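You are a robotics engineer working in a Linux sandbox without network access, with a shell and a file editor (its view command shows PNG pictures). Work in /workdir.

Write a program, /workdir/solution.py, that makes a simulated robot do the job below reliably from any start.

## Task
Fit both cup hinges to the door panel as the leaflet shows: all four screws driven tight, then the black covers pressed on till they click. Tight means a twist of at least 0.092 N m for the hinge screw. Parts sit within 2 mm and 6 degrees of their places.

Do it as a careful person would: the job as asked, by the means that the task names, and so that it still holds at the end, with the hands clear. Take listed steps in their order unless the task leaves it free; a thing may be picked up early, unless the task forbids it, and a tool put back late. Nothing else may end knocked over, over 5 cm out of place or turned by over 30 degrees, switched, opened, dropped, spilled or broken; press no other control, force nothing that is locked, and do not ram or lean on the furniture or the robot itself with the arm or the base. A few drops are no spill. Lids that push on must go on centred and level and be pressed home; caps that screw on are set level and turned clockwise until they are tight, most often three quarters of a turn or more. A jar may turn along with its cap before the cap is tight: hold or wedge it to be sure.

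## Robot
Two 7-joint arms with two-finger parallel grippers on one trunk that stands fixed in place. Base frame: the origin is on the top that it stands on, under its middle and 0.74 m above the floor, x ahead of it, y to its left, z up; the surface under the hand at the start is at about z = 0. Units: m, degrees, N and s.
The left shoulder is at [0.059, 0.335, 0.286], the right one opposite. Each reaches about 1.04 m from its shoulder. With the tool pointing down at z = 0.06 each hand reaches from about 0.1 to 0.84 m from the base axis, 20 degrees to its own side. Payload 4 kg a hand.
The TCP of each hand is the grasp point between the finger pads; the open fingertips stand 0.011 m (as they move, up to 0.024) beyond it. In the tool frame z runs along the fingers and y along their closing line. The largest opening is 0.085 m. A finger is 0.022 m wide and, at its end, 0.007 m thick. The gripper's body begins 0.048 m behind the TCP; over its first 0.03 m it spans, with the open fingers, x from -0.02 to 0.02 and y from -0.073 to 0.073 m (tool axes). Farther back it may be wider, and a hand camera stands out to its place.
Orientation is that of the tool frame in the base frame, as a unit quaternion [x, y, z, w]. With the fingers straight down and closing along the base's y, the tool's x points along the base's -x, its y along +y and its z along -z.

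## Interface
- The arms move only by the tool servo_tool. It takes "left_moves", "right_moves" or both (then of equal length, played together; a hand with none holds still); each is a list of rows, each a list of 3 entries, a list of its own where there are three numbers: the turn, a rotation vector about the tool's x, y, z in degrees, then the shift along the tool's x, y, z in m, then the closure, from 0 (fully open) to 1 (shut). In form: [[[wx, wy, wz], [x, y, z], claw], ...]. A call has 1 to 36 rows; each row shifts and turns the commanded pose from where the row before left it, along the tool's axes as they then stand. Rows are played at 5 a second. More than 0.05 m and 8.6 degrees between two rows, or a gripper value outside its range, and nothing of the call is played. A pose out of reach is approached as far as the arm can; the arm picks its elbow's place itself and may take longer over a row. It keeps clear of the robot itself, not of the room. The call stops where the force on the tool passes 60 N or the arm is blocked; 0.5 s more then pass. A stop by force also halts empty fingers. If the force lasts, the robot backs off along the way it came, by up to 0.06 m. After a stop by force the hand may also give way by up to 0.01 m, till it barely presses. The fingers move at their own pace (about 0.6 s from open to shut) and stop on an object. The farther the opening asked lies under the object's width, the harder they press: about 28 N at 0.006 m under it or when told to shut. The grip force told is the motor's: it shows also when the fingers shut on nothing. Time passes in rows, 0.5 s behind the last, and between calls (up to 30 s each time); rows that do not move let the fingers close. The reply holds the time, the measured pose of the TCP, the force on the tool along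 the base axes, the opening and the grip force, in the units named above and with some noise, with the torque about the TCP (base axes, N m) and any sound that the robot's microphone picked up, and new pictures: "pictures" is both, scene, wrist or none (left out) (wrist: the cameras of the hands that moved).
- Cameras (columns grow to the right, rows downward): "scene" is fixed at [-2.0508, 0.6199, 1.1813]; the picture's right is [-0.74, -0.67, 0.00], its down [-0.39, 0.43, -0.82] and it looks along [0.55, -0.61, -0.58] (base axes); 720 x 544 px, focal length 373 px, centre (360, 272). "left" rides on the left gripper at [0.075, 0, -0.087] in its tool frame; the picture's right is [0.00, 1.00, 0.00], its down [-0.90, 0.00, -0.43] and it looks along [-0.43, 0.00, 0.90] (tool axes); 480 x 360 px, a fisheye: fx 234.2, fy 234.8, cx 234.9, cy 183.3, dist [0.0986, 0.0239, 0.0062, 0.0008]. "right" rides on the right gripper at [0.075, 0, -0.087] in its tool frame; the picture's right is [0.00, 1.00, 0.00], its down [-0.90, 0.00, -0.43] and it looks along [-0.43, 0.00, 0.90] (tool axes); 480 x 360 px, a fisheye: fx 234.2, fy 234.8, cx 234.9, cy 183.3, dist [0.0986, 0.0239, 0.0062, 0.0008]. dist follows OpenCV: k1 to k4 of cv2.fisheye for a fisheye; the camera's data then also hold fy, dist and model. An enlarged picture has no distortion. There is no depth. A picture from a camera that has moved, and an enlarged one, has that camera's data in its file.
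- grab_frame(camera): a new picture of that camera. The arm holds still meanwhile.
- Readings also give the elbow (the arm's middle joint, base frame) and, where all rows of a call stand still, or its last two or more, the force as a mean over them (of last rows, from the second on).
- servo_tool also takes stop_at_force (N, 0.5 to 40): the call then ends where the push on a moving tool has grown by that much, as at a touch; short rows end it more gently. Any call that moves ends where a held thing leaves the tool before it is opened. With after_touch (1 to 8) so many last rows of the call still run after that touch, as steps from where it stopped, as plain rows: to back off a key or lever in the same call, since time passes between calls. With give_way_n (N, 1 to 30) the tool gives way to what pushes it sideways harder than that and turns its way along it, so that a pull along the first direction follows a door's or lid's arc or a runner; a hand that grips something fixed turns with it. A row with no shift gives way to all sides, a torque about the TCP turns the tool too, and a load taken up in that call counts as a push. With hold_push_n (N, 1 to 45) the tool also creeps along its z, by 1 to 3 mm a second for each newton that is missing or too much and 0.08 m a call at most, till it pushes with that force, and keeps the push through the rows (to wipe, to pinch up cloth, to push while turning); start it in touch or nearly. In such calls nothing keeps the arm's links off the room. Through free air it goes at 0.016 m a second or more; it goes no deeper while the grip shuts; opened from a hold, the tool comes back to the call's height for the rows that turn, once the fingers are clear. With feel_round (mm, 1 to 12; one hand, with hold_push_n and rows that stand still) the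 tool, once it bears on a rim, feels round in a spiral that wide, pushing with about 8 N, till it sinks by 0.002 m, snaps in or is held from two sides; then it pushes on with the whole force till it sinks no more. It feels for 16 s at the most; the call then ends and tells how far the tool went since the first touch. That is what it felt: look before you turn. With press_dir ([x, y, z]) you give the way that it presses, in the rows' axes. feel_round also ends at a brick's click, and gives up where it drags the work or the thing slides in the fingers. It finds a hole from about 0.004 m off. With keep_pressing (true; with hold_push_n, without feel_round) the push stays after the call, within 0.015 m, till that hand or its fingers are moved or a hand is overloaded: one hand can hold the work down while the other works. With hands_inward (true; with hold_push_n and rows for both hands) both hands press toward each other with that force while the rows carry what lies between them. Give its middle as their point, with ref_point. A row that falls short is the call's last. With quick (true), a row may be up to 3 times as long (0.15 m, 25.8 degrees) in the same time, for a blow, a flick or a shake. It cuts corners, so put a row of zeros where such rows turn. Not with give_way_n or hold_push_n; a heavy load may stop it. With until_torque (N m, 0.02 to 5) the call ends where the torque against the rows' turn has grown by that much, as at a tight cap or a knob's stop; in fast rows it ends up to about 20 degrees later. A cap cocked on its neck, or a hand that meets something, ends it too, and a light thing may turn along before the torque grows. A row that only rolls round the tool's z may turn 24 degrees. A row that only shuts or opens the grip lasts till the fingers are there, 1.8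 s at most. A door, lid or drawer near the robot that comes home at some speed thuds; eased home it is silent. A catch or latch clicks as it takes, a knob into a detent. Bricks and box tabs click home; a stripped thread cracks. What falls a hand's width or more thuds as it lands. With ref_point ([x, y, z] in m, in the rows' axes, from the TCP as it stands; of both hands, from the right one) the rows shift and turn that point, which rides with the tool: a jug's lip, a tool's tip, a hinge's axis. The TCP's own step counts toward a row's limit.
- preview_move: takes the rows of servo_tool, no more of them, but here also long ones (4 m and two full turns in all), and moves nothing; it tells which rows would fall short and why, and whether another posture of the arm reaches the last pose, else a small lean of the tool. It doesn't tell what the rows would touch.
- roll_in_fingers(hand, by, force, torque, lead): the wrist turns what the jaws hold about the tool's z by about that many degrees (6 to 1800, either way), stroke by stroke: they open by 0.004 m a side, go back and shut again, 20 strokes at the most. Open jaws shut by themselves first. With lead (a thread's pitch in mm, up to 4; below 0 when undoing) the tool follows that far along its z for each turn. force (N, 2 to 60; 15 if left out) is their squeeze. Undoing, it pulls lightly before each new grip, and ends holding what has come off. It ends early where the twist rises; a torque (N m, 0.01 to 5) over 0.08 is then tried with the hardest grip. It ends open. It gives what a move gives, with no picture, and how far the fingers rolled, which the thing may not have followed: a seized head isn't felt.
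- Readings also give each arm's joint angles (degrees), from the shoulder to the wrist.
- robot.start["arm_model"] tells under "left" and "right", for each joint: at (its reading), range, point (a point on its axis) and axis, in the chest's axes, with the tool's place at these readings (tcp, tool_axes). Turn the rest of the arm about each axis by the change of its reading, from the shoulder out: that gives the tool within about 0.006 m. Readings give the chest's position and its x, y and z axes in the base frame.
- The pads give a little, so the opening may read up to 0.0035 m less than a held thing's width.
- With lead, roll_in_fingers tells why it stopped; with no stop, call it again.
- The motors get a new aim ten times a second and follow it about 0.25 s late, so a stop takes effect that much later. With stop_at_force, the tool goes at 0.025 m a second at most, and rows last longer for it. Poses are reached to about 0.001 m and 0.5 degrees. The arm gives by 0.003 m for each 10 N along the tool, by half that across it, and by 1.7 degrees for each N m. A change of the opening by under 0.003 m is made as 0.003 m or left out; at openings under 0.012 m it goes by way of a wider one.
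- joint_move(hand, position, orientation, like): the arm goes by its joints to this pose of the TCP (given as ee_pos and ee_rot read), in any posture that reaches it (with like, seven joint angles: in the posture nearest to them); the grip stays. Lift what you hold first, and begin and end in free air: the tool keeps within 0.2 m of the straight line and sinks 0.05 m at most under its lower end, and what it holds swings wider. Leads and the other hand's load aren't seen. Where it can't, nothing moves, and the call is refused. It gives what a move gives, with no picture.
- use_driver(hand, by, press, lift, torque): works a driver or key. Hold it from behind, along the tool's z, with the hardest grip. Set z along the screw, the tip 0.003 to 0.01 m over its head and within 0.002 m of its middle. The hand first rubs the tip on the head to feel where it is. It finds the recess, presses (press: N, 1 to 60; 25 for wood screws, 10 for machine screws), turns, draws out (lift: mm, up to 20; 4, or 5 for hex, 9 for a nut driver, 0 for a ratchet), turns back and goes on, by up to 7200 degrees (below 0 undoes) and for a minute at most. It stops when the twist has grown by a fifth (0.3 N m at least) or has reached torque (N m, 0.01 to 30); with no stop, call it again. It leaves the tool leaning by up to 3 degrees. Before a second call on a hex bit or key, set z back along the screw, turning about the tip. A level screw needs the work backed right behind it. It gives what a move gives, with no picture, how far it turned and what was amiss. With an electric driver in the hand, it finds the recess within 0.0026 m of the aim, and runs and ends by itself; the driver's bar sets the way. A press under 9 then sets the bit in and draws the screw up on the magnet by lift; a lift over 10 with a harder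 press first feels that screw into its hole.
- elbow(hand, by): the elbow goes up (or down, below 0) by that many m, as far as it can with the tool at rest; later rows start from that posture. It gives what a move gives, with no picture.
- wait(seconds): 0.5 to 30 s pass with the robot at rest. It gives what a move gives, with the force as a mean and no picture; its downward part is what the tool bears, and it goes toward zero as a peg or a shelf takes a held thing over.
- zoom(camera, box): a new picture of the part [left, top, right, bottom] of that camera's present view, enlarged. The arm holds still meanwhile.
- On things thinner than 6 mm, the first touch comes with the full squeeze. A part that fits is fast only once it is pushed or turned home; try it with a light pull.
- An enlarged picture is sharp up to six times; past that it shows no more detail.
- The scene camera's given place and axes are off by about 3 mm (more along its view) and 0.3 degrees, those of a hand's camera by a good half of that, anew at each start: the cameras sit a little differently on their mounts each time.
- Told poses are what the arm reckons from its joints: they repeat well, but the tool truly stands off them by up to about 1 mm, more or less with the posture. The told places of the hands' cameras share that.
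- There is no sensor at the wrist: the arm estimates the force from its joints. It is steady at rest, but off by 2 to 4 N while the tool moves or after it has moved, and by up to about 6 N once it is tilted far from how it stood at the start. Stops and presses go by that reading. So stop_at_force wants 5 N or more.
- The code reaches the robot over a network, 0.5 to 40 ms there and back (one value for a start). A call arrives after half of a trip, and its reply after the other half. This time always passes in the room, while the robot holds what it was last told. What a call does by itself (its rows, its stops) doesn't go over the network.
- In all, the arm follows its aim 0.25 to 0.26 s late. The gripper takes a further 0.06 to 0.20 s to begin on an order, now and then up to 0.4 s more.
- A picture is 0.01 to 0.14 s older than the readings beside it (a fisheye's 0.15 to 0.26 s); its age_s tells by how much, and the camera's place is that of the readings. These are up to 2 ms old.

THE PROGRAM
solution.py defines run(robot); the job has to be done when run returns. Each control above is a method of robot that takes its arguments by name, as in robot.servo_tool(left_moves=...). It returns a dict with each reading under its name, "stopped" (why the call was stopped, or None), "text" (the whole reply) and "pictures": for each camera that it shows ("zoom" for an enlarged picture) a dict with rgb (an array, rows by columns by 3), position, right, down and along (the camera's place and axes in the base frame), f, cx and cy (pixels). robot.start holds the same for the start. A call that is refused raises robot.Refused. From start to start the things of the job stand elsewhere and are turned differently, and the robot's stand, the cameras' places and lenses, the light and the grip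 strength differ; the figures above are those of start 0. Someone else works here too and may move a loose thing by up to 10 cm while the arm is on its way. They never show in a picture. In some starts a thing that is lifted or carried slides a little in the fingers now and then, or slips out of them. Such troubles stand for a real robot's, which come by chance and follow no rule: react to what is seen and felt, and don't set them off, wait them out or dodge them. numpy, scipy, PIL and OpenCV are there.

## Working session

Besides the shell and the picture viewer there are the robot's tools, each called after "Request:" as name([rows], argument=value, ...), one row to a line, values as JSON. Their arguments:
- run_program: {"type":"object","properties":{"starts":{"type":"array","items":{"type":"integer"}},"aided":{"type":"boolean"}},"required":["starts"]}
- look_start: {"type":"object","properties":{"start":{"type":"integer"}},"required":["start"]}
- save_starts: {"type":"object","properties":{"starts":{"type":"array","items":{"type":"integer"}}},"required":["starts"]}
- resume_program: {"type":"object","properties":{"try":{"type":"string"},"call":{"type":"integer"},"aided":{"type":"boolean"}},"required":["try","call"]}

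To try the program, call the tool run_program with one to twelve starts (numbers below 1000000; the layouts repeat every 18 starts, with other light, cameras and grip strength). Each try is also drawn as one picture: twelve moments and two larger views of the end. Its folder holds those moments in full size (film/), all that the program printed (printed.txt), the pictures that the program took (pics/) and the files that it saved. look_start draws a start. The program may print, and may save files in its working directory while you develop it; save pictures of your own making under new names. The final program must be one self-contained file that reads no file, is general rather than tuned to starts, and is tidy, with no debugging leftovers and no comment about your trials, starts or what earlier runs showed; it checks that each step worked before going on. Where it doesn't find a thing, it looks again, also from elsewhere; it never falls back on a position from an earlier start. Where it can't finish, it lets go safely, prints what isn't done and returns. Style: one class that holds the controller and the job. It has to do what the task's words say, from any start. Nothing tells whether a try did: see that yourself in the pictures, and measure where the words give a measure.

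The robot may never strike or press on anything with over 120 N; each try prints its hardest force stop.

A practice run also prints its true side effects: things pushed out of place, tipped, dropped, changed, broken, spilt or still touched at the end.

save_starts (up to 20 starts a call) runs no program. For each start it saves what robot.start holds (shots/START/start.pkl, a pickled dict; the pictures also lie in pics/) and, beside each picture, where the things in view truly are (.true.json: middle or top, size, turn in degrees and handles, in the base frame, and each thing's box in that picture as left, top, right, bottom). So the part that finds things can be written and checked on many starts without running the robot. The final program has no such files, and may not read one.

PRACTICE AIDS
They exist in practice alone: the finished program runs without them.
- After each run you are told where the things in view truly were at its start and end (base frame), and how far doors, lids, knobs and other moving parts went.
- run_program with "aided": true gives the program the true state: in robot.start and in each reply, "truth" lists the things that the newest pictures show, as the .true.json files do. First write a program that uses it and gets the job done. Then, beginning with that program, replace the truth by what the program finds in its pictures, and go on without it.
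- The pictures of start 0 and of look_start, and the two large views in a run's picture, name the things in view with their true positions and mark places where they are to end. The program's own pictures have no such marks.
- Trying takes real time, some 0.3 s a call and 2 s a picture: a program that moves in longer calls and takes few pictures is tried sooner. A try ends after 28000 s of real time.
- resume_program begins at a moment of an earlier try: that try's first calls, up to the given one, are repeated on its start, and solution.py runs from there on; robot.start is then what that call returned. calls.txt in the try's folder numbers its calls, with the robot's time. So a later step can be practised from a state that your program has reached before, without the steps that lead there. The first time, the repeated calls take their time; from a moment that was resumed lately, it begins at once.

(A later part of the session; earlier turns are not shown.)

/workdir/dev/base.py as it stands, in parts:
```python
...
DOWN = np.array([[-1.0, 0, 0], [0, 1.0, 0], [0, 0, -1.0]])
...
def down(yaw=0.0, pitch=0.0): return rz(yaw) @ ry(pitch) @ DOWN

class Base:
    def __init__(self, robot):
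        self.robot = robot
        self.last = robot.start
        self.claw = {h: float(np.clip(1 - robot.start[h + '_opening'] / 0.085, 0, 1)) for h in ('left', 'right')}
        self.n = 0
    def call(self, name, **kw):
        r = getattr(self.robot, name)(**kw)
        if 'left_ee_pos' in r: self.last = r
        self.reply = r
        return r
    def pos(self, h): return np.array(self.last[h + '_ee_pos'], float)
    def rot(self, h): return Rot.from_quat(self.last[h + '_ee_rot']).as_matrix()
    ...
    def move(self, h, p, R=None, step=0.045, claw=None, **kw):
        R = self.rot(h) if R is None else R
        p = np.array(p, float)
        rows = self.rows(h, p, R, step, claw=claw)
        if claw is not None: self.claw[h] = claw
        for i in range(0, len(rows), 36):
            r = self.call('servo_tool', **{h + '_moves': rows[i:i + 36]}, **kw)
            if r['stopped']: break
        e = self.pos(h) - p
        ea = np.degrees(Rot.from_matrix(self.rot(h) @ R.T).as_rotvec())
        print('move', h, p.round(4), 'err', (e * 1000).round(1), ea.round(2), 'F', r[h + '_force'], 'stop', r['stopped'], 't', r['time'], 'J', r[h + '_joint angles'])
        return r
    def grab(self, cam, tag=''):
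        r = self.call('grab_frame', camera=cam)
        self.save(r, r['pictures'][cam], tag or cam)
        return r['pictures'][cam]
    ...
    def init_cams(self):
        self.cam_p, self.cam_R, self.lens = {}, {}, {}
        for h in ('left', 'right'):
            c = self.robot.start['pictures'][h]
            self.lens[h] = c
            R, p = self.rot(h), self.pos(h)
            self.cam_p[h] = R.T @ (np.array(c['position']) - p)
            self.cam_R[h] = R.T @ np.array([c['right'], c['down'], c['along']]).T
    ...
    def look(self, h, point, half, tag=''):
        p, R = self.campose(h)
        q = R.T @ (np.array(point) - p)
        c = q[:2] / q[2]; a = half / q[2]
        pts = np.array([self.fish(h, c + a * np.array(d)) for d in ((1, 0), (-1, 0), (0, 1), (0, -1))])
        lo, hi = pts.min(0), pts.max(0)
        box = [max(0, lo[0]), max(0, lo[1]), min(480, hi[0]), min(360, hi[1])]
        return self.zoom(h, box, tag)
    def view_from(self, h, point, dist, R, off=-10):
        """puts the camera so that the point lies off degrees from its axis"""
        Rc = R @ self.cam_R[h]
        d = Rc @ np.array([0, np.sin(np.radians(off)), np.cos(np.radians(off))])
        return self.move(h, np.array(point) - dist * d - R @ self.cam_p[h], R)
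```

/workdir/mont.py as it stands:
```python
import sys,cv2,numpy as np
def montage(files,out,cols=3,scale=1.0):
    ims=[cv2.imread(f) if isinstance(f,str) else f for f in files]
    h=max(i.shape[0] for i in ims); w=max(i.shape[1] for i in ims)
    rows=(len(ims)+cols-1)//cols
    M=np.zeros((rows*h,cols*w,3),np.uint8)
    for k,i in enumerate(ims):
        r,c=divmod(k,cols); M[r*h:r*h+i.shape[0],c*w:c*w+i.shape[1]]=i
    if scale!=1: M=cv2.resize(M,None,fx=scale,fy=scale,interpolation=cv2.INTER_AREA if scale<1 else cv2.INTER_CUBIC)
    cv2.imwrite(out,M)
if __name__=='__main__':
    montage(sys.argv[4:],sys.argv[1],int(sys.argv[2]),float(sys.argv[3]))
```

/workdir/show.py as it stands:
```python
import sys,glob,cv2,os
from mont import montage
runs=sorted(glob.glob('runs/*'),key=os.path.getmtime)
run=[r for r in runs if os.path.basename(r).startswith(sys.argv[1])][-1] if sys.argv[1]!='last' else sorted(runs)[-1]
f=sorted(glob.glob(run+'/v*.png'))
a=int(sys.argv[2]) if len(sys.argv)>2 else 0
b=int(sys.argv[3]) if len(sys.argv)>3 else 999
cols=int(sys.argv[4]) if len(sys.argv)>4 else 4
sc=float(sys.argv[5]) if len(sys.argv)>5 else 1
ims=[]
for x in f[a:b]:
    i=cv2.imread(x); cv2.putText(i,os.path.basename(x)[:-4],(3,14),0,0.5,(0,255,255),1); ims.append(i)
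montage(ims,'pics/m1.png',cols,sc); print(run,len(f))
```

Request:
run_program(starts=[0])

```text
start 0: the program ran to its end; ended at 55 s after 41 calls; force stops 0; side effects: none; picture: runs/005_start0/film.png
truly, at the start (base frame, m): laminated door panel middle [0.305, 0.115, 0.009], turned -90.0 degrees; cup hinge middle [0.303, -0.138, 0.038], turned 154.0 degrees; cup hinge middle [0.408, -0.087, 0.038], turned -86.0 degrees; hinge screw middle [0.079, 0.067, 0.004], turned -77.0 degrees; hinge screw middle [0.193, -0.195, 0.004], turned 51.0 degrees; hinge screw middle [0.107, -0.022, 0.003], turned 76.0 degrees; hinge screw middle [0.091, 0.038, 0.003], turned 84.0 degrees; hinge cover middle [0.098, -0.13, 0.005], turned 176.0 degrees; hinge cover middle [0.49, -0.203, 0.005], turned 146.0 degrees; door hinges leaflet middle [0.556, 0.133, 0.133], turned -92.0 degrees; electric cross screwdriver middle [0.38, 0.332, 0.159], turned 0.0 degrees; plywood drawer bottom middle [0.422, -0.32, 0.084], turned -90.0 degrees; way bar (green end pushed in: it drives in; red: o middle [0.38, 0.327, 0.108], slid to 0.005 (shut -0.005, open 0.005); electric cross screwdriver shaft middle [0.38, 0.333, 0.055], turned to -0.0 degrees (shut 0.0, open 360.0); tool block middle [0.38, 0.333, 0.035], turned 0.0 degrees; long divider middle [0.389, -0.32, 0.032], turned -90.0 degrees
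truly, at the end (base frame, m): laminated door panel middle [0.305, 0.115, 0.009], turned -90.0 degrees; cup hinge middle [0.303, -0.138, 0.038], turned 154.0 degrees; cup hinge middle [0.408, -0.087, 0.038], turned -86.0 degrees; hinge screw middle [0.079, 0.067, 0.004], turned -77.0 degrees; hinge screw middle [0.193, -0.195, 0.004], turned 51.0 degrees; hinge screw middle [0.107, -0.022, 0.003], turned 76.0 degrees; hinge screw middle [0.091, 0.038, 0.003], turned 84.0 degrees; hinge cover middle [0.098, -0.13, 0.005], turned 176.0 degrees; hinge cover middle [0.49, -0.203, 0.005], turned 146.0 degrees; screw block middle [0.145, 0.115, 0.008], turned -90.0 degrees; way bar (green end pushed in: it drives in; red: o middle [0.38, 0.327, 0.108], slid to 0.005 (shut -0.005, open 0.005); electric cross screwdriver shaft middle [0.38, 0.333, 0.055], turned to -0.0 degrees (shut 0.0, open 360.0); plywood drawer bottom middle [0.422, -0.32, 0.084], turned -90.0 degrees; electric cross screwdriver middle [0.38, 0.332, 0.159], turned 0.0 degrees; tool block middle [0.38, 0.333, 0.035], turned 0.0 degrees; door hinges leaflet middle [0.556, 0.133, 0.133], turned -92.0 degrees
truly, parts that move: way bar (green end pushed in: it drives in; red: o slides from -5 (shut) to 5 (open) mm: 5 at the start, 5 to 5 on the way, 5 at the end; electric cross screwdriver shaft turns from 0 (shut) to 360 (open) degrees: -0 at the start, -0 to -0 on the way, -0 at the end
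3] stop stopped in row 10 (left hand): the force on the tool changed by as much as was asked; the commanded pose now lies on the row's line, as far along as the tool got t 35.9 J [-48.2, 77.5, -53.0, 142.0, -11.0, -6.1, 120.3]
touch 55 expected 0.04077650695960401 [0.2996 0.1202 0.0406] [0.7, 0.5, 2.8] [0.629, -0.628, 0.324, 0.325]
move left [0.3  0.12 0.1 ] err [-0.3  0.2 -0.2] [-0.2   0.11  0.03] F [0.5, -1.1, 0.7] stop None t 37.8 J [-50.8, 67.4, -61.0, 143.5, -14.8, 0.3, 114.1]
move left [0.3  0.12 0.1 ] err [ 0.2  0.4 -0.7] [ 0.14  0.09 -0.08] F [-1.0, -0.1, 0.7] stop None t 43.1 J [60.9, 22.8, -8.4, 145.0, 89.6, 30.8, 25.7]
move left [0.3    0.12   0.0503] err [ 1.2 -2.  12.9] [0.11 0.09 0.03] F [-0.2, 0.9, 2.0] stop None t 47.3 J [20.6, 73.5, -85.8, 145.1, 91.6, 103.0, 15.6]
move left [0.3    0.12   0.0393] err [ 1.  -2.1  5.1] [0.75 0.2  0.32] F [-0.3, 0.0, 1.8] stop stopped in row 25 (left hand): the force on the tool changed by as much as was asked; the commanded pose now lies on the row's line, as far along as the tool got t 52.8 J [21.7, 77.3, -83.1, 144.9, 94.7, 104.7, 14.3]
touch -30 expected 0.04428460969082653 [0.301  0.1179 0.0444] [-0.2, -0.1, 1.6] [-0.001, 0.966, 0.007, 0.257]
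move left [0.3  0.12 0.1 ] err [ 0.5 -0.1  0.7] [-0.03 -0.02  0.11] F [0.7, -0.8, 0.4] stop None t 54.7 J [17.6, 62.5, -88.0, 143.7, 85.3, 95.0, 20.5]
time: 54.7
left_ee_pos: [0.3005, 0.1199, 0.1007]
left_ee_rot: [-0.001, 0.966, 0.0, 0.259]
left_force: [0.7, -0.8, 0.4]
left_wrist_torque: [-0.11, 0.13, -0.38]
left_opening: 0.0
left_finger_force: 23.0
left_joint angles: [17.6, 62.5, -88.0, 143.7, 85.3, 95.0, 20.5]
left_elbow: [0.4159, 0.229, 0.4859]
right_ee_pos: [0.4545, -0.2977, 0.3128]
right_ee_rot: [0.0, 1.0, 0.0, 0.0]
right_force: [0.1, 0.1, 0.1]
right_wrist_torque: [-0.11, 0.02, 0.02]
right_opening: 0.0851
right_finger_force: 0.1
right_joint angles: [-45.3, 36.1, -86.2, 89.7, 36.0, 88.0, 138.5]
right_elbow: [0.2227, -0.5101, 0.63]
left joints allow a turn about the tool's z of: [150.0, -190.0]
chest position: [0.0002, -0.0001, 0.2859]
chest axes: [[1.0, 0.0, 0.0], [0.0, 1.0, 0.0], [0.0, 0.0, 1.0]]
{'stopped': None, 'text': 'left hand would fall short: row 1 (row 1: the arm would meet the other arm; short by 0.283 m and 0.0 degrees; no clear posture reaches the last pose from here)', 'left hand would fall short': 'row 1 (row 1: the arm would meet the other arm; short by 0.283 m and 0.0 degrees; no clear posture reaches the last pose from here)', 'pictures': {}}
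```

```bash
cd /workdir; sed 's/stopped in row.*tool got/STOP/' runs/005_start0/printed.txt | head -34 | cut -c1-200; python3 show.py 005 0 16 4 0.8
```

```text
move left [0.3  0.12 0.24] err [-0.9  0.   0.5] [ 0.   -0.23  0.11] F [0.7, 0.1, 0.0] stop None t 1.9 J [-5.7, 11.5, -54.4, 112.2, 10.8, 61.3, 126.5]
move left [0.3  0.12 0.1 ] err [-1.1 -0.4 -0.3] [ 0.    0.34 -0.11] F [0.4, -0.8, -0.2] stop None t 3.3 J [9.7, 28.1, -41.4, 125.7, 30.8, 36.8, 106.9]
move left [0.3  0.12 0.1 ] err [ 1.2  0.4 -0.3] [-0.11  0.34  0.  ] F [-0.3, -0.1, 0.0] stop None t 4.0 J [9.4, 28.1, -41.4, 125.6, 30.9, 36.8, 107.2]
move left [0.3  0.12 0.1 ] err [ 0.4 -0.6  0.4] [-0.11 -0.46  0.  ] F [0.7, 0.5, -1.0] stop None t 4.8 J [10.1, 27.5, -41.1, 126.1, 31.4, 36.3, 106.2]
zero [0.3003 0.1195 0.1005] [0.0, 1.0, -0.001, 0.004]
zero [0.3003 0.1195 0.1004] [0.0, 1.0, -0.001, 0.004]
step [0.3003 0.1195 0.1004] [0.0, 1.0, -0.001, 0.004]
step [0.2997 0.1198 0.1005] [0.001, 1.0, -0.001, 0.004]
step [0.2997 0.1199 0.1003] [0.0, 1.0, -0.001, 0.004]
step [0.2986 0.119  0.1003] [0.0, 1.0, -0.001, 0.004]
claw 0.25 0.0644 0.0
claw 0.5 0.0423 0.0
claw 0.7 0.0253 0.0
claw 0.8 0.0173 0.1
claw 0.9 0.0087 0.0
claw 1.0 0.0 22.1
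move left [0.3  0.12 0.1 ] err [0.1 0.5 0.3] [ 0.23 -0.11  0.  ] F [0.0, 0.0, -0.1] stop None t 18.0 J [10.1, 27.8, -41.1, 125.8, 31.2, 36.9, 106.4]
move left [0.3   0.12  0.048] err [-1.  -0.2 -0.3] [-0.23  0.23  0.  ] F [1.3, 0.4, 1.4] stop None t 19.0 J [17.2, 34.3, -32.1, 128.9, 40.6, 27.0, 98.1]
move left [0.3   0.12  0.037] err [0.9 0.2 4.9] [-0.11  0.23  0.  ] F [-0.1, -0.2, 2.1] stop STOP t 21.4 J [17.8, 35.1, -30.9, 128.9, 41.7, 26.0, 97.4]
touch 0 expected 0.041999999999999996 [0.301  0.1202 0.0419] [0.0, -0.3, 1.6] [0.0, 1.0, -0.001, -0.002]
move left [0.3  0.12 0.1 ] err [-0.7 -0.4  0.7] [ 0.11 -0.34  0.  ] F [0.8, -2.1, -1.1] stop None t 23.2 J [9.9, 27.8, -41.7, 126.0, 31.8, 36.8, 105.5]
move left [0.3  0.12 0.1 ] err [-0.8 -0.1 -0.5] [-0.19  0.27  0.17] F [0.5, 0.1, 0.9] stop None t 24.6 J [-2.7, 49.3, -49.1, 104.0, 16.6, 65.1, 127.5]
move left [0.3    0.12   0.0503] err [ 0.2  0.5 -0.3] [0.14 0.02 0.08] F [0.0, -1.7, 0.1] stop None t 25.5 J [-0.6, 54.4, -45.6, 105.2, 20.5, 59.2, 126.4]
move left [0.3    0.12   0.0393] err [0.7 0.5 4.9] [ 0.13  0.02 -0.39] F [-1.0, -1.0, 0.8] stop STOP t 27.8 J [-0.2, 55.0, -45.3, 105.2, 21.1, 58.7, 126.6]
touch 30 expected 0.04428460969082653 [0.3006 0.1205 0.0442] [-1.1, -0.9, 0.5] [0.003, 0.966, 0.002, -0.258]
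move left [0.3  0.12 0.1 ] err [-0.3  0.1  0. ] [ 0.14 -0.2   0.08] F [0.4, -0.8, 0.1] stop None t 29.6 J [-2.6, 49.1, -49.4, 104.1, 17.1, 65.2, 126.7]
move left [0.3  0.12 0.1 ] err [0.  0.1 0.1] [-0.27  0.26  0.14] F [-0.9, -0.5, 1.0] stop None t 32.6 J [-50.9, 67.6, -61.0, 143.4, -17.3, 0.5, 116.7]
move left [0.3    0.12   0.0468] err [-0.4 -0.9 -0.5] [-0.09 -0.22 -0.07] F [0.2, -0.9, 2.2] stop None t 33.5 J [-48.6, 77.3, -53.8, 142.3, -11.3, -6.0, 120.4]
move left [0.3    0.12   0.0358] err [-0.2  0.3  4.8] [0.38 0.11 0.03] F [0.9, 0.6, 3.3] stop STOP t 35.9 J [-48.2, 77.5, -53.0, 142.0, -11.0, -6.1, 120.3]
touch 55 expected 0.04077650695960401 [0.2996 0.1202 0.0406] [0.7, 0.5, 2.8] [0.629, -0.628, 0.324, 0.325]
move left [0.3  0.12 0.1 ] err [-0.3  0.2 -0.2] [-0.2   0.11  0.03] F [0.5, -1.1, 0.7] stop None t 37.8 J [-50.8, 67.4, -61.0, 143.5, -14.8, 0.3, 114.1]
move left [0.3  0.12 0.1 ] err [ 0.2  0.4 -0.7] [ 0.14  0.09 -0.08] F [-1.0, -0.1, 0.7] stop None t 43.1 J [60.9, 22.8, -8.4, 145.0, 89.6, 30.8, 25.7]
move left [0.3    0.12   0.0503] err [ 1.2 -2.  12.9] [0.11 0.09 0.03] F [-0.2, 0.9, 2.0] stop None t 47.3 J [20.6, 73.5, -85.8, 145.1, 91.6, 103.0, 15.6]
move left [0.3    0.12   0.0393] err [ 1.  -2.1  5.1] [0.75 0.2  0.32] F [-0.3, 0.0, 1.8] stop STOP t 52.8 J [21.7, 77.3, -83.1, 144.9, 94.7, 104.7, 14.3]
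runs/005_start0 4
```

View /workdir/pics/m1.png

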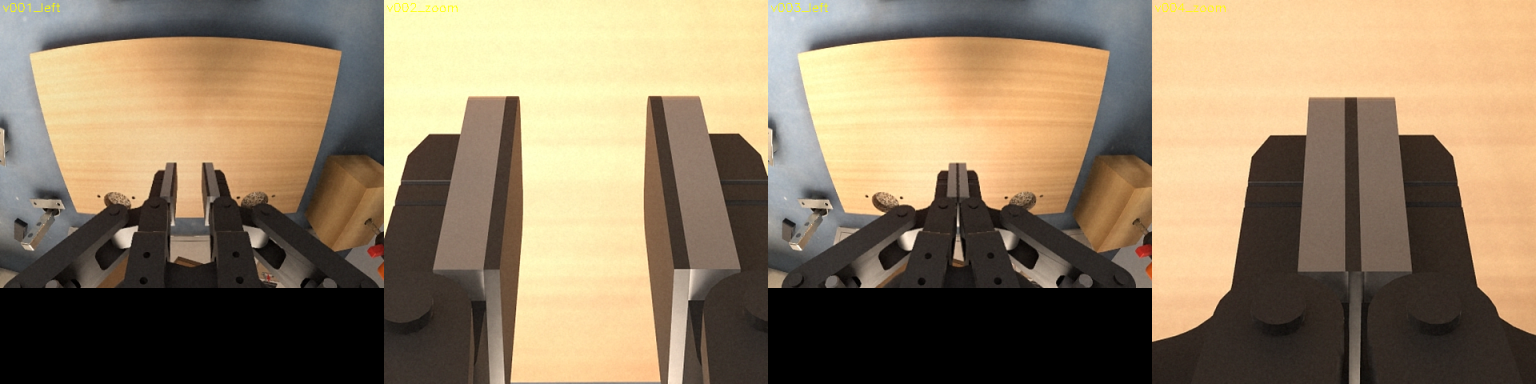

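```bash
cd /workdir; cat > dev/e4.py <<'E'
def run(robot):
    np.set_printoptions(precision=2, suppress=True)
    b = Base(robot); b.init_cams()
    h = 'left'
    cp, cR = b.pos(h), b.rot(h)
    def go(p, R, n=None, tag='', tail=0):
        nonlocal cp, cR
        p = np.array(p, float)
        w = Rot.from_matrix(cR.T @ R).as_rotvec()
        n = n or max(1, int(np.ceil(max(np.linalg.norm(p - cp) / 0.045, np.degrees(np.linalg.norm(w)) / 8))))
        rows = [[np.degrees(w / n).tolist(), ((cR @ Rot.from_rotvec(w * i / n).as_matrix()).T @ (p - cp) / n).tolist(), 0] for i in range(n)]
        rows += [[[0, 0, 0], [0, 0, 0], 0]] * tail
        b.call('servo_tool', left_moves=rows)
        cp, cR = p, R
        print(tag, (p - T) * 1000, 'err', (b.pos(h) - p) * 1000, np.degrees(Rot.from_matrix(b.rot(h) @ R.T).as_rotvec()), b.last['left_joint angles'])
    T = np.array([0.33, 0.12, 0.1])
    go([0.33, 0.12, 0.24], DOWN)
    go(T, DOWN)
    for d in ([0.01, 0, 0], [-0.01, 0, 0], [0, 0.01, 0], [0, 0, 0.01], [0, 0, 0.01]):
        for n in (1, 10):
            go(T + d, DOWN, 1, 'away')
            go(T, DOWN, n, f'back{n}')
    for i in range(14): go(T + [0.0003 * (i + 1), 0, 0], DOWN, 1, 'x')
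    for i in range(14): go(T + [0.0042, 0, -0.0005 * (i + 1)], DOWN, 1, 'z')
    go(cp, DOWN, 1, 'rest', 15)
E
cat dev/base.py dev/e4.py > solution.py
```

```text
(no output)
```

Request:
run_program(starts=[0])

```text
start 0: the program ran to its end; ended at 50 s after 51 calls; force stops 0; side effects: none; picture: runs/006_start0/film.png
truly, at the start (base frame, m): laminated door panel middle [0.305, 0.115, 0.009], turned -90.0 degrees; cup hinge middle [0.303, -0.138, 0.038], turned 154.0 degrees; cup hinge middle [0.408, -0.087, 0.038], turned -86.0 degrees; hinge screw middle [0.079, 0.067, 0.004], turned -77.0 degrees; hinge screw middle [0.193, -0.195, 0.004], turned 51.0 degrees; hinge screw middle [0.107, -0.022, 0.003], turned 76.0 degrees; hinge screw middle [0.091, 0.038, 0.003], turned 84.0 degrees; hinge cover middle [0.098, -0.13, 0.005], turned 176.0 degrees; hinge cover middle [0.49, -0.203, 0.005], turned 146.0 degrees; door hinges leaflet middle [0.556, 0.133, 0.133], turned -92.0 degrees; electric cross screwdriver middle [0.38, 0.332, 0.159], turned 0.0 degrees; plywood drawer bottom middle [0.422, -0.32, 0.084], turned -90.0 degrees; way bar (green end pushed in: it drives in; red: o middle [0.38, 0.327, 0.108], slid to 0.005 (shut -0.005, open 0.005); electric cross screwdriver shaft middle [0.38, 0.333, 0.055], turned to -0.0 degrees (shut 0.0, open 360.0); tool block middle [0.38, 0.333, 0.035], turned 0.0 degrees; long divider middle [0.389, -0.32, 0.032], turned -90.0 degrees
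truly, at the end (base frame, m): laminated door panel middle [0.305, 0.115, 0.009], turned -90.0 degrees; cup hinge middle [0.303, -0.138, 0.038], turned 154.0 degrees; cup hinge middle [0.408, -0.087, 0.038], turned -86.0 degrees; hinge screw middle [0.079, 0.067, 0.004], turned -77.0 degrees; hinge screw middle [0.193, -0.195, 0.004], turned 51.0 degrees; hinge screw middle [0.107, -0.022, 0.003], turned 76.0 degrees; hinge screw middle [0.091, 0.038, 0.003], turned 84.0 degrees; hinge cover middle [0.098, -0.13, 0.005], turned 176.0 degrees; hinge cover middle [0.49, -0.203, 0.005], turned 146.0 degrees; screw block middle [0.145, 0.115, 0.008], turned -90.0 degrees; way bar (green end pushed in: it drives in; red: o middle [0.38, 0.327, 0.108], slid to 0.005 (shut -0.005, open 0.005); door hinges leaflet middle [0.556, 0.133, 0.133], turned -92.0 degrees; electric cross screwdriver shaft middle [0.38, 0.333, 0.055], turned to -0.0 degrees (shut 0.0, open 360.0); tool block middle [0.38, 0.333, 0.035], turned 0.0 degrees; electric cross screwdriver middle [0.38, 0.332, 0.159], turned 0.0 degrees; plywood drawer bottom middle [0.422, -0.32, 0.084], turned -90.0 degrees
truly, parts that move: way bar (green end pushed in: it drives in; red: o slides from -5 (shut) to 5 (open) mm: 5 at the start, 5 to 5 on the way, 5 at the end; electric cross screwdriver shaft turns from 0 (shut) to 360 (open) degrees: -0 at the start, -0 to -0 on the way, -0 at the end
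31.8, 39.1, 109.8]
x [1.8 0.  0. ] err [-0.7 -0.5  0.2] [ 0.   -0.11  0.23] [7.3, 30.2, -41.2, 121.6, 31.8, 39.1, 109.8]
x [2.1 0.  0. ] err [-1.  -0.5  0.2] [ 0.   -0.11  0.23] [7.3, 30.2, -41.2, 121.6, 31.8, 39.1, 109.8]
x [2.4 0.  0. ] err [-0.2  0.   0.4] [ 0.   -0.11  0.23] [7.1, 30.3, -41.2, 121.6, 31.8, 39.1, 110.0]
x [2.7 0.  0. ] err [ 0.1 -0.9  0.3] [ 0.   -0.11  0.23] [7.3, 30.4, -41.2, 121.4, 31.8, 39.2, 109.9]
x [3. 0. 0.] err [-0.3 -0.8  0.2] [ 0.   -0.11  0.23] [7.2, 30.4, -41.2, 121.4, 31.8, 39.2, 109.9]
x [3.3 0.  0. ] err [-0.6 -0.8  0.3] [ 0.   -0.11  0.23] [7.2, 30.4, -41.2, 121.4, 31.8, 39.2, 109.9]
x [3.6 0.  0. ] err [ 0.1 -0.1  0.2] [ 0.   -0.11  0.23] [7.0, 30.4, -41.2, 121.4, 31.8, 39.2, 110.1]
x [3.9 0.  0. ] err [-0.3 -0.2  0.1] [ 0.   -0.11  0.23] [7.1, 30.4, -41.2, 121.4, 31.8, 39.2, 110.1]
x [4.2 0.  0. ] err [-0.2 -1.   0.2] [ 0.   -0.11  0.23] [7.2, 30.5, -41.1, 121.2, 31.8, 39.3, 110.1]
z [ 4.2  0.  -0.5] err [-0.3 -0.9  0.7] [ 0.   -0.11  0.23] [7.2, 30.5, -41.1, 121.2, 31.8, 39.3, 110.1]
z [ 4.2  0.  -1. ] err [-0.5 -0.7 -0.1] [0.   0.   0.23] [7.3, 30.6, -41.0, 121.3, 32.0, 39.1, 109.9]
z [ 4.2  0.  -1.5] err [-0.3 -0.7  0.6] [ 0.   -0.11  0.23] [7.3, 30.6, -41.0, 121.3, 32.0, 39.1, 109.9]
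z [ 4.2  0.  -2. ] err [-0.4 -0.9  0. ] [0.   0.   0.23] [7.4, 30.7, -40.9, 121.3, 32.2, 39.0, 109.8]
z [ 4.2  0.  -2.5] err [-0.2 -0.9  0.6] [ 0.   -0.11  0.23] [7.4, 30.7, -40.9, 121.3, 32.2, 39.0, 109.8]
z [ 4.2  0.  -3. ] err [-0.4 -0.7 -0.1] [0.   0.   0.23] [7.5, 30.8, -40.7, 121.4, 32.3, 38.8, 109.6]
z [ 4.2  0.  -3.5] err [-0.2 -0.7  0.5] [ 0.   -0.11  0.23] [7.5, 30.8, -40.7, 121.4, 32.3, 38.8, 109.7]
z [ 4.2  0.  -4. ] err [-0.2 -0.9 -0.1] [0.   0.   0.23] [7.6, 31.0, -40.6, 121.5, 32.5, 38.6, 109.5]
z [ 4.2  0.  -4.5] err [-0.1 -0.9  0.5] [ 0.   -0.11  0.23] [7.6, 30.9, -40.6, 121.5, 32.5, 38.6, 109.5]
z [ 4.2  0.  -5. ] err [-0.2 -0.6 -0.1] [ 0.   -0.11  0.23] [7.7, 31.1, -40.4, 121.5, 32.6, 38.5, 109.4]
z [ 4.2  0.  -5.5] err [-0.2 -0.6  0.5] [ 0.   -0.11  0.23] [7.7, 31.1, -40.4, 121.5, 32.6, 38.5, 109.4]
z [ 4.2  0.  -6. ] err [-0.2 -0.9  0.1] [ 0.   -0.11  0.23] [7.9, 31.2, -40.3, 121.6, 32.8, 38.3, 109.2]
z [ 4.2  0.  -6.5] err [-0.2 -0.9  0.7] [ 0.   -0.11  0.23] [7.8, 31.2, -40.3, 121.6, 32.8, 38.3, 109.2]
z [ 4.2  0.  -7. ] err [-0.2 -0.8  0. ] [ 0.   -0.11  0.23] [8.0, 31.3, -40.2, 121.7, 32.9, 38.1, 109.1]
rest [ 4.2  0.  -7. ] err [-0.2 -0.8  0.1] [ 0.   -0.11  0.23] [8.0, 31.3, -40.2, 121.7, 32.9, 38.1, 109.1]
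```

```bash
cd /workdir; head -38 runs/006_start0/printed.txt | sed 's/  */ /g' | cut -c1-130
```

```text
 [ 0. 0. 140.] err [-0.4 -0.4 0.5] [ 0.11 -0.34 0.11] [-4.7, 15.2, -52.3, 108.6, 13.9, 62.5, 126.7]
 [0. 0. 0.] err [-1.2 -0.8 0.3] [0. 0. 0.11] [7.9, 29.9, -40.5, 121.9, 31.1, 38.8, 110.2]
away [10. 0. 0.] err [ 0.3 -0.6 0.1] [-0.11 0. 0.23] [7.1, 30.7, -40.4, 120.4, 31.3, 39.6, 111.4]
back1 [0. 0. 0.] err [-0.2 0.1 -0.5] [ 0. -0.11 0.11] [7.9, 29.9, -40.5, 121.9, 31.4, 38.7, 110.1]
away [10. 0. 0.] err [-0.5 -0.1 0. ] [-0.11 0. 0.23] [7.0, 30.7, -40.6, 120.5, 31.3, 39.6, 111.3]
back10 [0. 0. 0.] err [-0.1 -0.3 0.1] [ 0. -0.11 0.11] [7.8, 30.0, -40.6, 121.8, 31.4, 38.8, 110.1]
away [-10. 0. 0.] err [-0.3 -0.2 -0.2] [ 0. -0.11 0.11] [8.5, 29.2, -40.7, 123.3, 31.3, 37.9, 108.9]
back1 [0. 0. 0.] err [-0.5 -0.3 0.1] [0. 0. 0.11] [7.7, 30.0, -40.7, 121.8, 31.3, 38.8, 110.1]
away [-10. 0. 0.] err [-0.3 -0.9 -0.2] [ 0. -0.11 0.23] [8.6, 29.3, -40.8, 123.2, 31.4, 38.0, 108.7]
back10 [0. 0. 0.] err [-0.2 -0.3 -0.3] [0. 0. 0.11] [7.7, 30.0, -40.7, 121.8, 31.5, 38.8, 110.0]
away [ 0. 10. 0.] err [-0.2 -0.6 -0.6] [-0.11 -0.11 0.23] [6.0, 29.5, -41.0, 123.0, 31.5, 38.1, 111.0]
back1 [0. 0. 0.] err [-0.8 -0.5 -0.4] [ 0. -0.11 0.23] [7.8, 30.0, -40.8, 121.9, 31.6, 38.8, 109.8]
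away [ 0. 10. 0.] err [ 0.3 -0.7 0.4] [-0.11 -0.11 0.23] [5.9, 29.5, -41.1, 122.8, 31.5, 38.3, 111.1]
back10 [0. 0. 0.] err [-0.3 -0.1 0.1] [ 0. -0.11 0.11] [7.6, 30.1, -40.9, 121.9, 31.6, 38.9, 109.9]
away [ 0. 0. 10.] err [-0.4 -0.2 -0.1] [ 0. -0.11 0.23] [6.4, 28.9, -42.3, 121.2, 30.2, 40.5, 111.1]
back1 [0. 0. 0.] err [-0.1 -0.7 -0.1] [0. 0. 0.11] [7.5, 30.1, -41.0, 121.8, 31.6, 38.9, 109.9]
away [ 0. 0. 10.] err [-0.4 -0.4 0.3] [ 0. -0.11 0.23] [6.3, 28.9, -42.4, 121.2, 30.2, 40.5, 111.1]
back10 [0. 0. 0.] err [-0.3 -0.7 -0.1] [0. 0. 0.11] [7.6, 30.1, -41.0, 121.8, 31.7, 38.9, 109.7]
away [ 0. 0. 10.] err [-0.6 -0.9 -0.3] [ 0. -0.11 0.23] [6.4, 29.0, -42.4, 121.2, 30.3, 40.5, 110.9]
back1 [0. 0. 0.] err [-0.8 -0.1 -0.2] [0. 0. 0.11] [7.5, 30.1, -41.1, 121.9, 31.7, 38.9, 109.7]
away [ 0. 0. 10.] err [-0.4 -0.7 0.5] [ 0. -0.11 0.23] [6.3, 28.9, -42.6, 121.2, 30.2, 40.6, 110.9]
back10 [0. 0. 0.] err [-0.5 -0.4 0. ] [0. 0. 0.11] [7.4, 30.1, -41.2, 121.8, 31.8, 39.0, 109.6]
x [0.3 0. 0. ] err [-0.6 -0.5 0.3] [ 0. -0.11 0.23] [7.4, 30.1, -41.2, 121.8, 31.7, 39.0, 109.6]
x [0.6 0. 0. ] err [-0.9 -0.5 0.2] [ 0. -0.11 0.23] [7.4, 30.1, -41.2, 121.8, 31.7, 39.0, 109.6]
x [0.9 0. 0. ] err [-0.4 0.1 0.4] [ 0. -0.11 0.23] [7.2, 30.1, -41.2, 121.8, 31.8, 39.0, 109.8]
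x [1.2 0. 0. ] err [-0.1 -0.6 0.1] [ 0. -0.11 0.23] [7.3, 30.3, -41.2, 121.6, 31.8, 39.1, 109.8]
x [1.5 0. 0. ] err [-0.5 -0.5 0.1] [ 0. -0.11 0.23] [7.3, 30.2, -41.2, 121.6, 31.8, 39.1, 109.8]
x [1.8 0. 0. ] err [-0.7 -0.5 0.2] [ 0. -0.11 0.23] [7.3, 30.2, -41.2, 121.6, 31.8, 39.1, 109.8]
x [2.1 0. 0. ] err [-1. -0.5 0.2] [ 0. -0.11 0.23] [7.3, 30.2, -41.2, 121.6, 31.8, 39.1, 109.8]
x [2.4 0. 0. ] err [-0.2 0. 0.4] [ 0. -0.11 0.23] [7.1, 30.3, -41.2, 121.6, 31.8, 39.1, 110.0]
x [2.7 0. 0. ] err [ 0.1 -0.9 0.3] [ 0. -0.11 0.23] [7.3, 30.4, -41.2, 121.4, 31.8, 39.2, 109.9]
x [3. 0. 0.] err [-0.3 -0.8 0.2] [ 0. -0.11 0.23] [7.2, 30.4, -41.2, 121.4, 31.8, 39.2, 109.9]
x [3.3 0. 0. ] err [-0.6 -0.8 0.3] [ 0. -0.11 0.23] [7.2, 30.4, -41.2, 121.4, 31.8, 39.2, 109.9]
x [3.6 0. 0. ] err [ 0.1 -0.1 0.2] [ 0. -0.11 0.23] [7.0, 30.4, -41.2, 121.4, 31.8, 39.2, 110.1]
x [3.9 0. 0. ] err [-0.3 -0.2 0.1] [ 0. -0.11 0.23] [7.1, 30.4, -41.2, 121.4, 31.8, 39.2, 110.1]
x [4.2 0. 0. ] err [-0.2 -1. 0.2] [ 0. -0.11 0.23] [7.2, 30.5, -41.1, 121.2, 31.8, 39.3, 110.1]
z [ 4.2 0. -0.5] err [-0.3 -0.9 0.7] [ 0. -0.11 0.23] [7.2, 30.5, -41.1, 121.2, 31.8, 39.3, 110.1]
z [ 4.2 0. -1. ] err [-0.5 -0.7 -0.1] [0. 0. 0.23] [7.3, 30.6, -41.0, 121.3, 32.0, 39.1, 109.9]
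```

```bash
cd /workdir
python3 - <<'E'
s=open('/workdir/dev/base.py').read()
s=s.replace("""        print('move', h, p.round(4), 'err', (e * 1000).round(1), ea.round(2), 'F', r[h + '_force'], 'stop', r['stopped'], 't', r['time'], 'J', r[h + '_joint angles'])
""","""        if r['stopped'] or np.linalg.norm(e) > 0.003 or np.linalg.norm(ea) > 1.5:
            print('move', h, p.round(4), 'err', (e * 1000).round(1), ea.round(2), 'F', r[h + '_force'], 'stop', (r['stopped'] or '')[:80], 't', r['time'], 'J', r[h + '_joint angles'])
""")
s+='''
    def settle(self, h, p, R, point=(0, 0, 0), tol=0.0003):
        """brings the tool's point to p"""
        p, point = np.array(p, float), np.array(point, float)
        self.move(h, p - R @ point, R, step=0.02)
        for i in range(10):
            Rn = self.rot(h)
            e = p - self.pos(h) - Rn @ point
            if np.linalg.norm(e[:2]) < tol and abs(e[2]) < 0.0005: break
            self.nudge(h, 0.6 * e)
        print('settle', i, (e * 1000).round(2), 'J', self.last[h + '_joint angles'])
    def nudge(self, h, d, step=0.02, **kw):
        d = np.array(d, float)
        n = max(1, int(np.ceil(np.linalg.norm(d) / step)))
        return self.call('servo_tool', **{h + '_moves': [[[0, 0, 0], (self.rot(h).T @ d / n).tolist(), self.claw[h]]] * n}, **kw)
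    def grip(self, h, width):
        self.claw[h] = float(np.clip(1 - width / 0.085, 0, 1))
        self.call('servo_tool', **{h + '_moves': [[[0, 0, 0], [0, 0, 0], self.claw[h]]] * 2})
        print('grip', width, self.last[h + '_opening'], self.last[h + '_finger_force'])
    def truth(self, name):
        r = self.call('grab_frame', camera='scene')
        print([(t['centre'], t.get('yaw'), t.get('tilt')) for t in r.get('truth', []) if name in t['name']])
    def say(self, h, tag):
        r = self.last
        print(tag, self.pos(h), 'F', r[h + '_force'], 'T', r[h + '_wrist_torque'], 'open', r[h + '_opening'], 'stop', (r['stopped'] or '')[:70], {k: v for k, v in r.items() if 'sound' in k or 'hear' in k})
'''
open('/workdir/dev/base.py','w').write(s)
E
cat > dev/e5.py <<'E'
def run(robot):
    b = Base(robot); b.init_cams()
    b.move('left', [0.25, 0.38, 0.36])
    h = 'right'
    R = down(3.8)
    b.move(h, [0.38, -0.1, 0.3], R)
    b.grip(h, 0.04)
    b.move(h, [0.418, -0.0859, 0.12], R)
    b.settle(h, [0.418, -0.0859, 0.07], R)
    b.grip(h, 0)
    b.nudge(h, [0, 0, 0.035])
    b.look(h, b.pos(h) + [-0.012, 0, -0.057], 0.04, 'held')
    R = down(0)
    b.move(h, [0.392, 0.030, 0.105], R)
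    b.settle(h, [0.392, 0.030, 0.091], R)
    b.look(h, [0.38, 0.03, 0.02], 0.04, 'over')
    b.nudge(h, [0, 0, -0.02], step=0.002, stop_at_force=8)
    b.say(h, 'in')
    print(b.reply['text'][:100], b.reply.keys())
    b.look(h, [0.38, 0.03, 0.02], 0.04, 'in')
    b.grip(h, 0.04)
    b.nudge(h, [0, 0, 0.05])
    b.view_from(h, [0.375, 0.03, 0.02], 0.19, down(0, 12), off=-13)
    b.look(h, [0.375, 0.03, 0.02], 0.04, 'done')
    # screw, from above
    b.move(h, [0.25, -0.15, 0.2], down(0))
    R = down(50 - 180)
    b.move(h, [0.19, -0.2, 0.1], R)
    b.look(h, [0.19, -0.2, 0.004], 0.015, 'screw')
    b.grip(h, 0.02)
    b.settle(h, [0.1902, -0.1991, 0.0012], R, [0, 0, 0.0237])
    b.look(h, [0.19, -0.2, 0.004], 0.02, 'at')
    b.grip(h, 0)
    b.nudge(h, [0, 0, 0.04])
    b.look(h, b.pos(h) + [0, 0, -0.02], 0.02, 'held')
    R = down(-90)
    b.move(h, [0.25, -0.1, 0.12], R)
    b.move(h, [0.28, 0.09, 0.07], R)
    b.settle(h, [0.28, 0.09, 0.0195], R, [0, 0, 0.024])
    b.grip(h, 0.02)
    b.nudge(h, [0, 0, 0.04])
    b.view_from(h, [0.28, 0.095, 0.022], 0.15, down(-90, 12), off=-13)
    b.look(h, [0.28, 0.095, 0.022], 0.015, 'laid')
E
cat dev/base.py dev/e5.py > solution.py
```

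```text
(no output)
```

Request:
run_program(starts=[0])

```text
start 0: the program ran to its end; ended at 62 s after 64 calls; force stops 0; side effects: none; picture: runs/007_start0/film.png
truly, at the start (base frame, m): laminated door panel middle [0.305, 0.115, 0.009], turned -90.0 degrees; cup hinge middle [0.303, -0.138, 0.038], turned 154.0 degrees; cup hinge middle [0.408, -0.087, 0.038], turned -86.0 degrees; hinge screw middle [0.079, 0.067, 0.004], turned -77.0 degrees; hinge screw middle [0.193, -0.195, 0.004], turned 51.0 degrees; hinge screw middle [0.107, -0.022, 0.003], turned 76.0 degrees; hinge screw middle [0.091, 0.038, 0.003], turned 84.0 degrees; hinge cover middle [0.098, -0.13, 0.005], turned 176.0 degrees; hinge cover middle [0.49, -0.203, 0.005], turned 146.0 degrees; door hinges leaflet middle [0.556, 0.133, 0.133], turned -92.0 degrees; electric cross screwdriver middle [0.38, 0.332, 0.159], turned 0.0 degrees; plywood drawer bottom middle [0.422, -0.32, 0.084], turned -90.0 degrees; way bar (green end pushed in: it drives in; red: o middle [0.38, 0.327, 0.108], slid to 0.005 (shut -0.005, open 0.005); electric cross screwdriver shaft middle [0.38, 0.333, 0.055], turned to -0.0 degrees (shut 0.0, open 360.0); tool block middle [0.38, 0.333, 0.035], turned 0.0 degrees; long divider middle [0.389, -0.32, 0.032], turned -90.0 degrees
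truly, at the end (base frame, m): laminated door panel middle [0.305, 0.115, 0.009], turned -90.0 degrees; cup hinge middle [0.303, -0.138, 0.038], turned 154.0 degrees; cup hinge middle [0.384, 0.03, 0.044], turned -90.0 degrees; hinge screw middle [0.079, 0.067, 0.004], turned -77.0 degrees; hinge screw middle [0.107, -0.022, 0.003], turned 76.0 degrees; hinge screw middle [0.091, 0.038, 0.003], turned 84.0 degrees; hinge cover middle [0.49, -0.203, 0.005], turned 146.0 degrees; screw block middle [0.145, 0.115, 0.008], turned -90.0 degrees; electric cross screwdriver middle [0.38, 0.332, 0.159], turned 0.0 degrees; door hinges leaflet middle [0.556, 0.133, 0.133], turned -92.0 degrees; way bar (green end pushed in: it drives in; red: o middle [0.38, 0.327, 0.108], slid to 0.005 (shut -0.005, open 0.005); electric cross screwdriver shaft middle [0.38, 0.333, 0.055], turned to -0.0 degrees (shut 0.0, open 360.0); tool block middle [0.38, 0.333, 0.035], turned 0.0 degrees; cross screwdriver middle [0.3, 0.413, 0.015], turned 0.0 degrees; short divider middle [0.281, -0.32, 0.032], turned -90.0 degrees; short divider middle [0.245, -0.32, 0.032], turned -90.0 degrees
truly, parts that move: way bar (green end pushed in: it drives in; red: o slides from -5 (shut) to 5 (open) mm: 5 at the start, 5 to 5 on the way, 5 at the end; electric cross screwdriver shaft turns from 0 (shut) to 360 (open) degrees: -0 at the start, -0 to -0 on the way, -0 at the end
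grip 0.04 0.0405 0.2
settle 7 [0.3 0.  0.1] J [-1.6, 51.4, -58.6, 106.0, 53.6, 55.4, 102.3]
grip 0 0.0168 27.3
settle 7 [-0.1  0.2  0.1] J [15.4, 53.0, -57.2, 93.4, 49.3, 62.2, 93.3]
in [0.392  0.0304 0.0765] F [1.1, 0.4, 1.8] T [0.03, 0.2, 0.05] open 0.0168 stop stopped in row 10 (right hand): the force on the tool changed by as mu {}
time: 27.3
left_ee_pos: [0.25, 0.3796, 0.3597]
left_ee_rot: [-0.001, 1.0, 0.0, 0.0]
left_force: [1.0 dict_keys(['stopped', 'text', 'time', 'left_ee_pos', 'left_ee_rot', 'left_force', 'left_wrist_torque', 'left_opening', 'left_finger_force', 'left_joint angles', 'left_elbow', 'right_ee_pos', 'right_ee_rot', 'right_force', 'right_wrist_torque', 'right_opening', 'right_finger_force', 'right_joint angles', 'right_elbow', "right joints allow a turn about the tool's z of", 'chest position', 'chest axes', 'stopped in row 10 (right hand)', 'pictures'])
grip 0.04 0.04 0.1
move right [ 0.19 -0.2   0.1 ] err [5.5 4.4 7.7] [-0.34  0.73  7.49] F [-0.3, 0.9, 1.3] stop  t 38.4 J [-15.8, 37.2, -86.6, 145.0, 53.5, 47.7, -55.2]
grip 0.02 0.02 0.0
move right [ 0.1902 -0.1991  0.0249] err [ 5.9  4.7 80.9] [-0.34  0.73  7.49] F [-0.3, 1.2, 1.6] stop  t 40.4 J [-15.0, 38.6, -86.8, 145.0, 54.9, 48.7, -57.1]
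settle 9 [ -8.35  -7.56 -48.53] J [-6.5, 56.7, -86.1, 145.0, 68.2, 61.2, -73.4]
grip 0 0.0 22.1
settle 7 [ 0.  -0.2 -0.5] J [23.8, 72.0, -78.3, 98.5, 73.4, 76.3, -28.3]
grip 0.02 0.02 0.1
```

```bash
cd /workdir; python3 show.py 007 0 16 4 0.8; tail -2 runs/007_start0/calls.txt
```

```text
runs/007_start0 8
63 61.6 s servo_tool
64 61.6 s zoom
```

View /workdir/pics/m1.png

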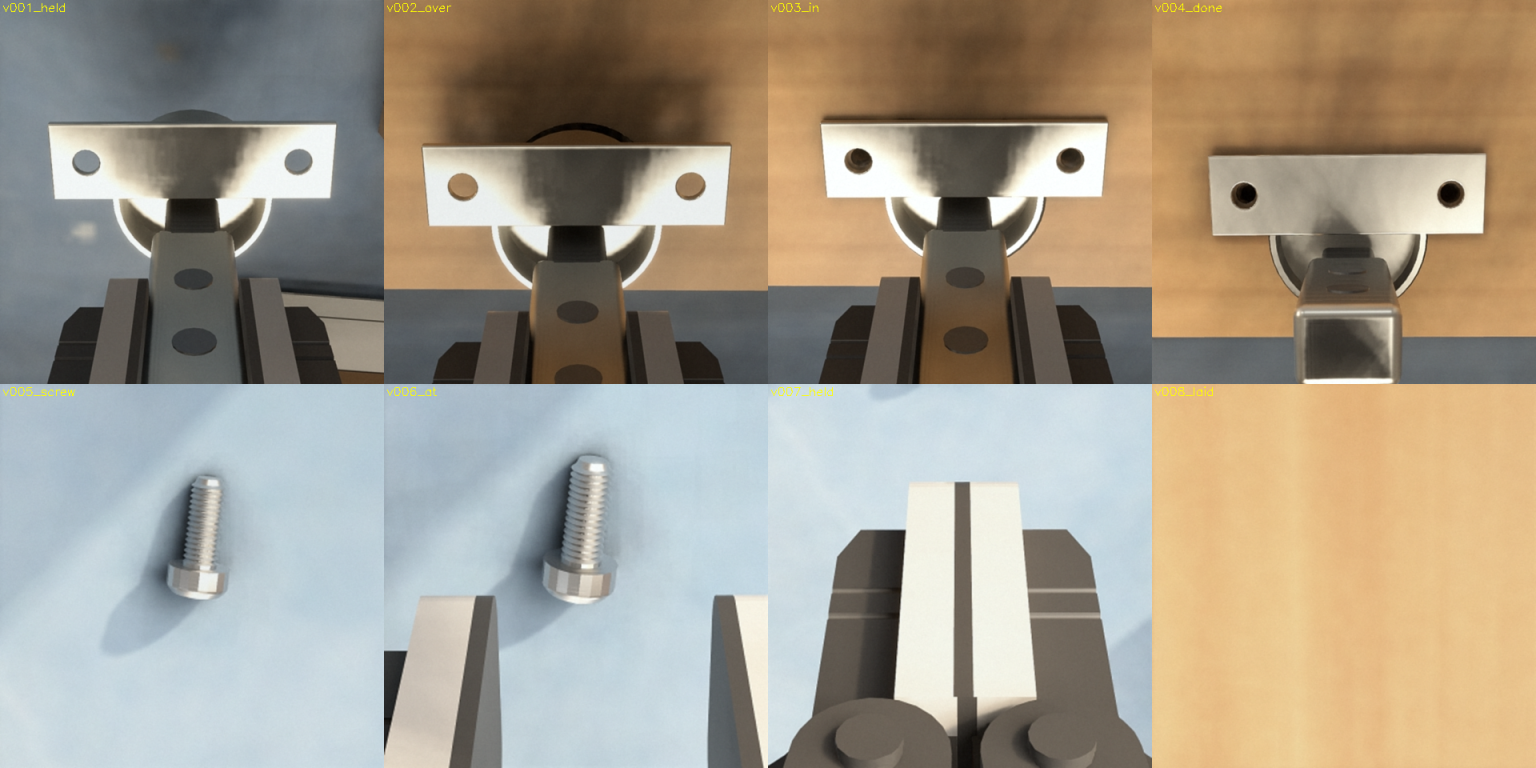

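```bash
cd /workdir; grep -n zoom runs/007_start0/calls.txt | head -5; python3 - <<'E'
s=open('/workdir/dev/base.py').read()
s=s.replace("""        self.last = robot.start
        self.claw = {h: float(np.clip(1 - robot.start[h + '_opening'] / 0.085, 0, 1)) for h in ('left', 'right')}
""","""        self.last = robot.start if 'left_ee_pos' in robot.start else robot.wait(seconds=0.5)
        self.claw = {h: 1.0 if self.last[h + '_finger_force'] > 5 else float(np.clip(1 - self.last[h + '_opening'] / 0.085, 0, 1)) for h in ('left', 'right')}
""")
s=s.replace("c = self.robot.start['pictures'][h]","c = self.robot.start['pictures'].get(h) or self.robot.grab_frame(camera=h)['pictures'][h]")
open('/workdir/dev/base.py','w').write(s)
E
cat > dev/e6.py <<'E'
def run(robot):
    b = Base(robot); b.init_cams()
    b.move('right', [0.4, -0.1, 0.25], down(0))
    b.move('right', [0.4, -0.3, 0.3], down(0))
    h = 'left'
    b.move(h, [0.3, 0.1, 0.25], down(0, 30))
    b.grab(h); b.look(h, [0, 0, 0.08], 0.12, 'mast')
    b.move(h, [0.3, 0.12, 0.25], down(0, 0))
    b.move('right', [0.32, -0.1, 0.33], down(90, -50))
    b.look('right', [0.3, 0.12, 0.35], 0.16, 'hand')
    b.move(h, [0.3, 0.12, 0.25], down(90, 0))
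    b.look('right', [0.3, 0.12, 0.35], 0.16, 'hand')
    b.grip(h, 0.02)
    b.look('right', [0.3, 0.12, 0.35], 0.16, 'hand')
    b.move('right', [0.45, -0.45, 0.35], down(0, 0))
    R = down(50)
    b.move(h, [0.25, -0.1, 0.2], R)
    b.move(h, [0.19, -0.2, 0.1], R)
    b.look(h, [0.19, -0.2, 0.004], 0.015, 'screw')
    b.settle(h, [0.1902, -0.1991, 0.0012], R, [0, 0, 0.0237])
    b.look(h, [0.19, -0.2, 0.004], 0.02, 'at')
    b.grip(h, 0)
    b.nudge(h, [0, 0, 0.04])
    b.look(h, b.pos(h) + [0, 0, -0.02], 0.02, 'held')
    R = down(90)
    b.move(h, [0.25, -0.1, 0.12], R)
    b.move(h, [0.28, 0.12, 0.07], R)
    b.settle(h, [0.28, 0.12, 0.0195], R, [0, 0, 0.024])
    b.grip(h, 0.02)
    b.nudge(h, [0, 0, 0.04])
    b.view_from(h, [0.28, 0.125, 0.022], 0.15, down(90, 12), off=-13)
    b.look(h, [0.28, 0.125, 0.022], 0.015, 'laid')
E
cat dev/base.py dev/e6.py > solution.py
```

```text
15:15 17.9 s zoom
25:25 24.7 s zoom
27:27 27.3 s zoom
31:31 30.6 s zoom
34:34 38.4 s zoom
```

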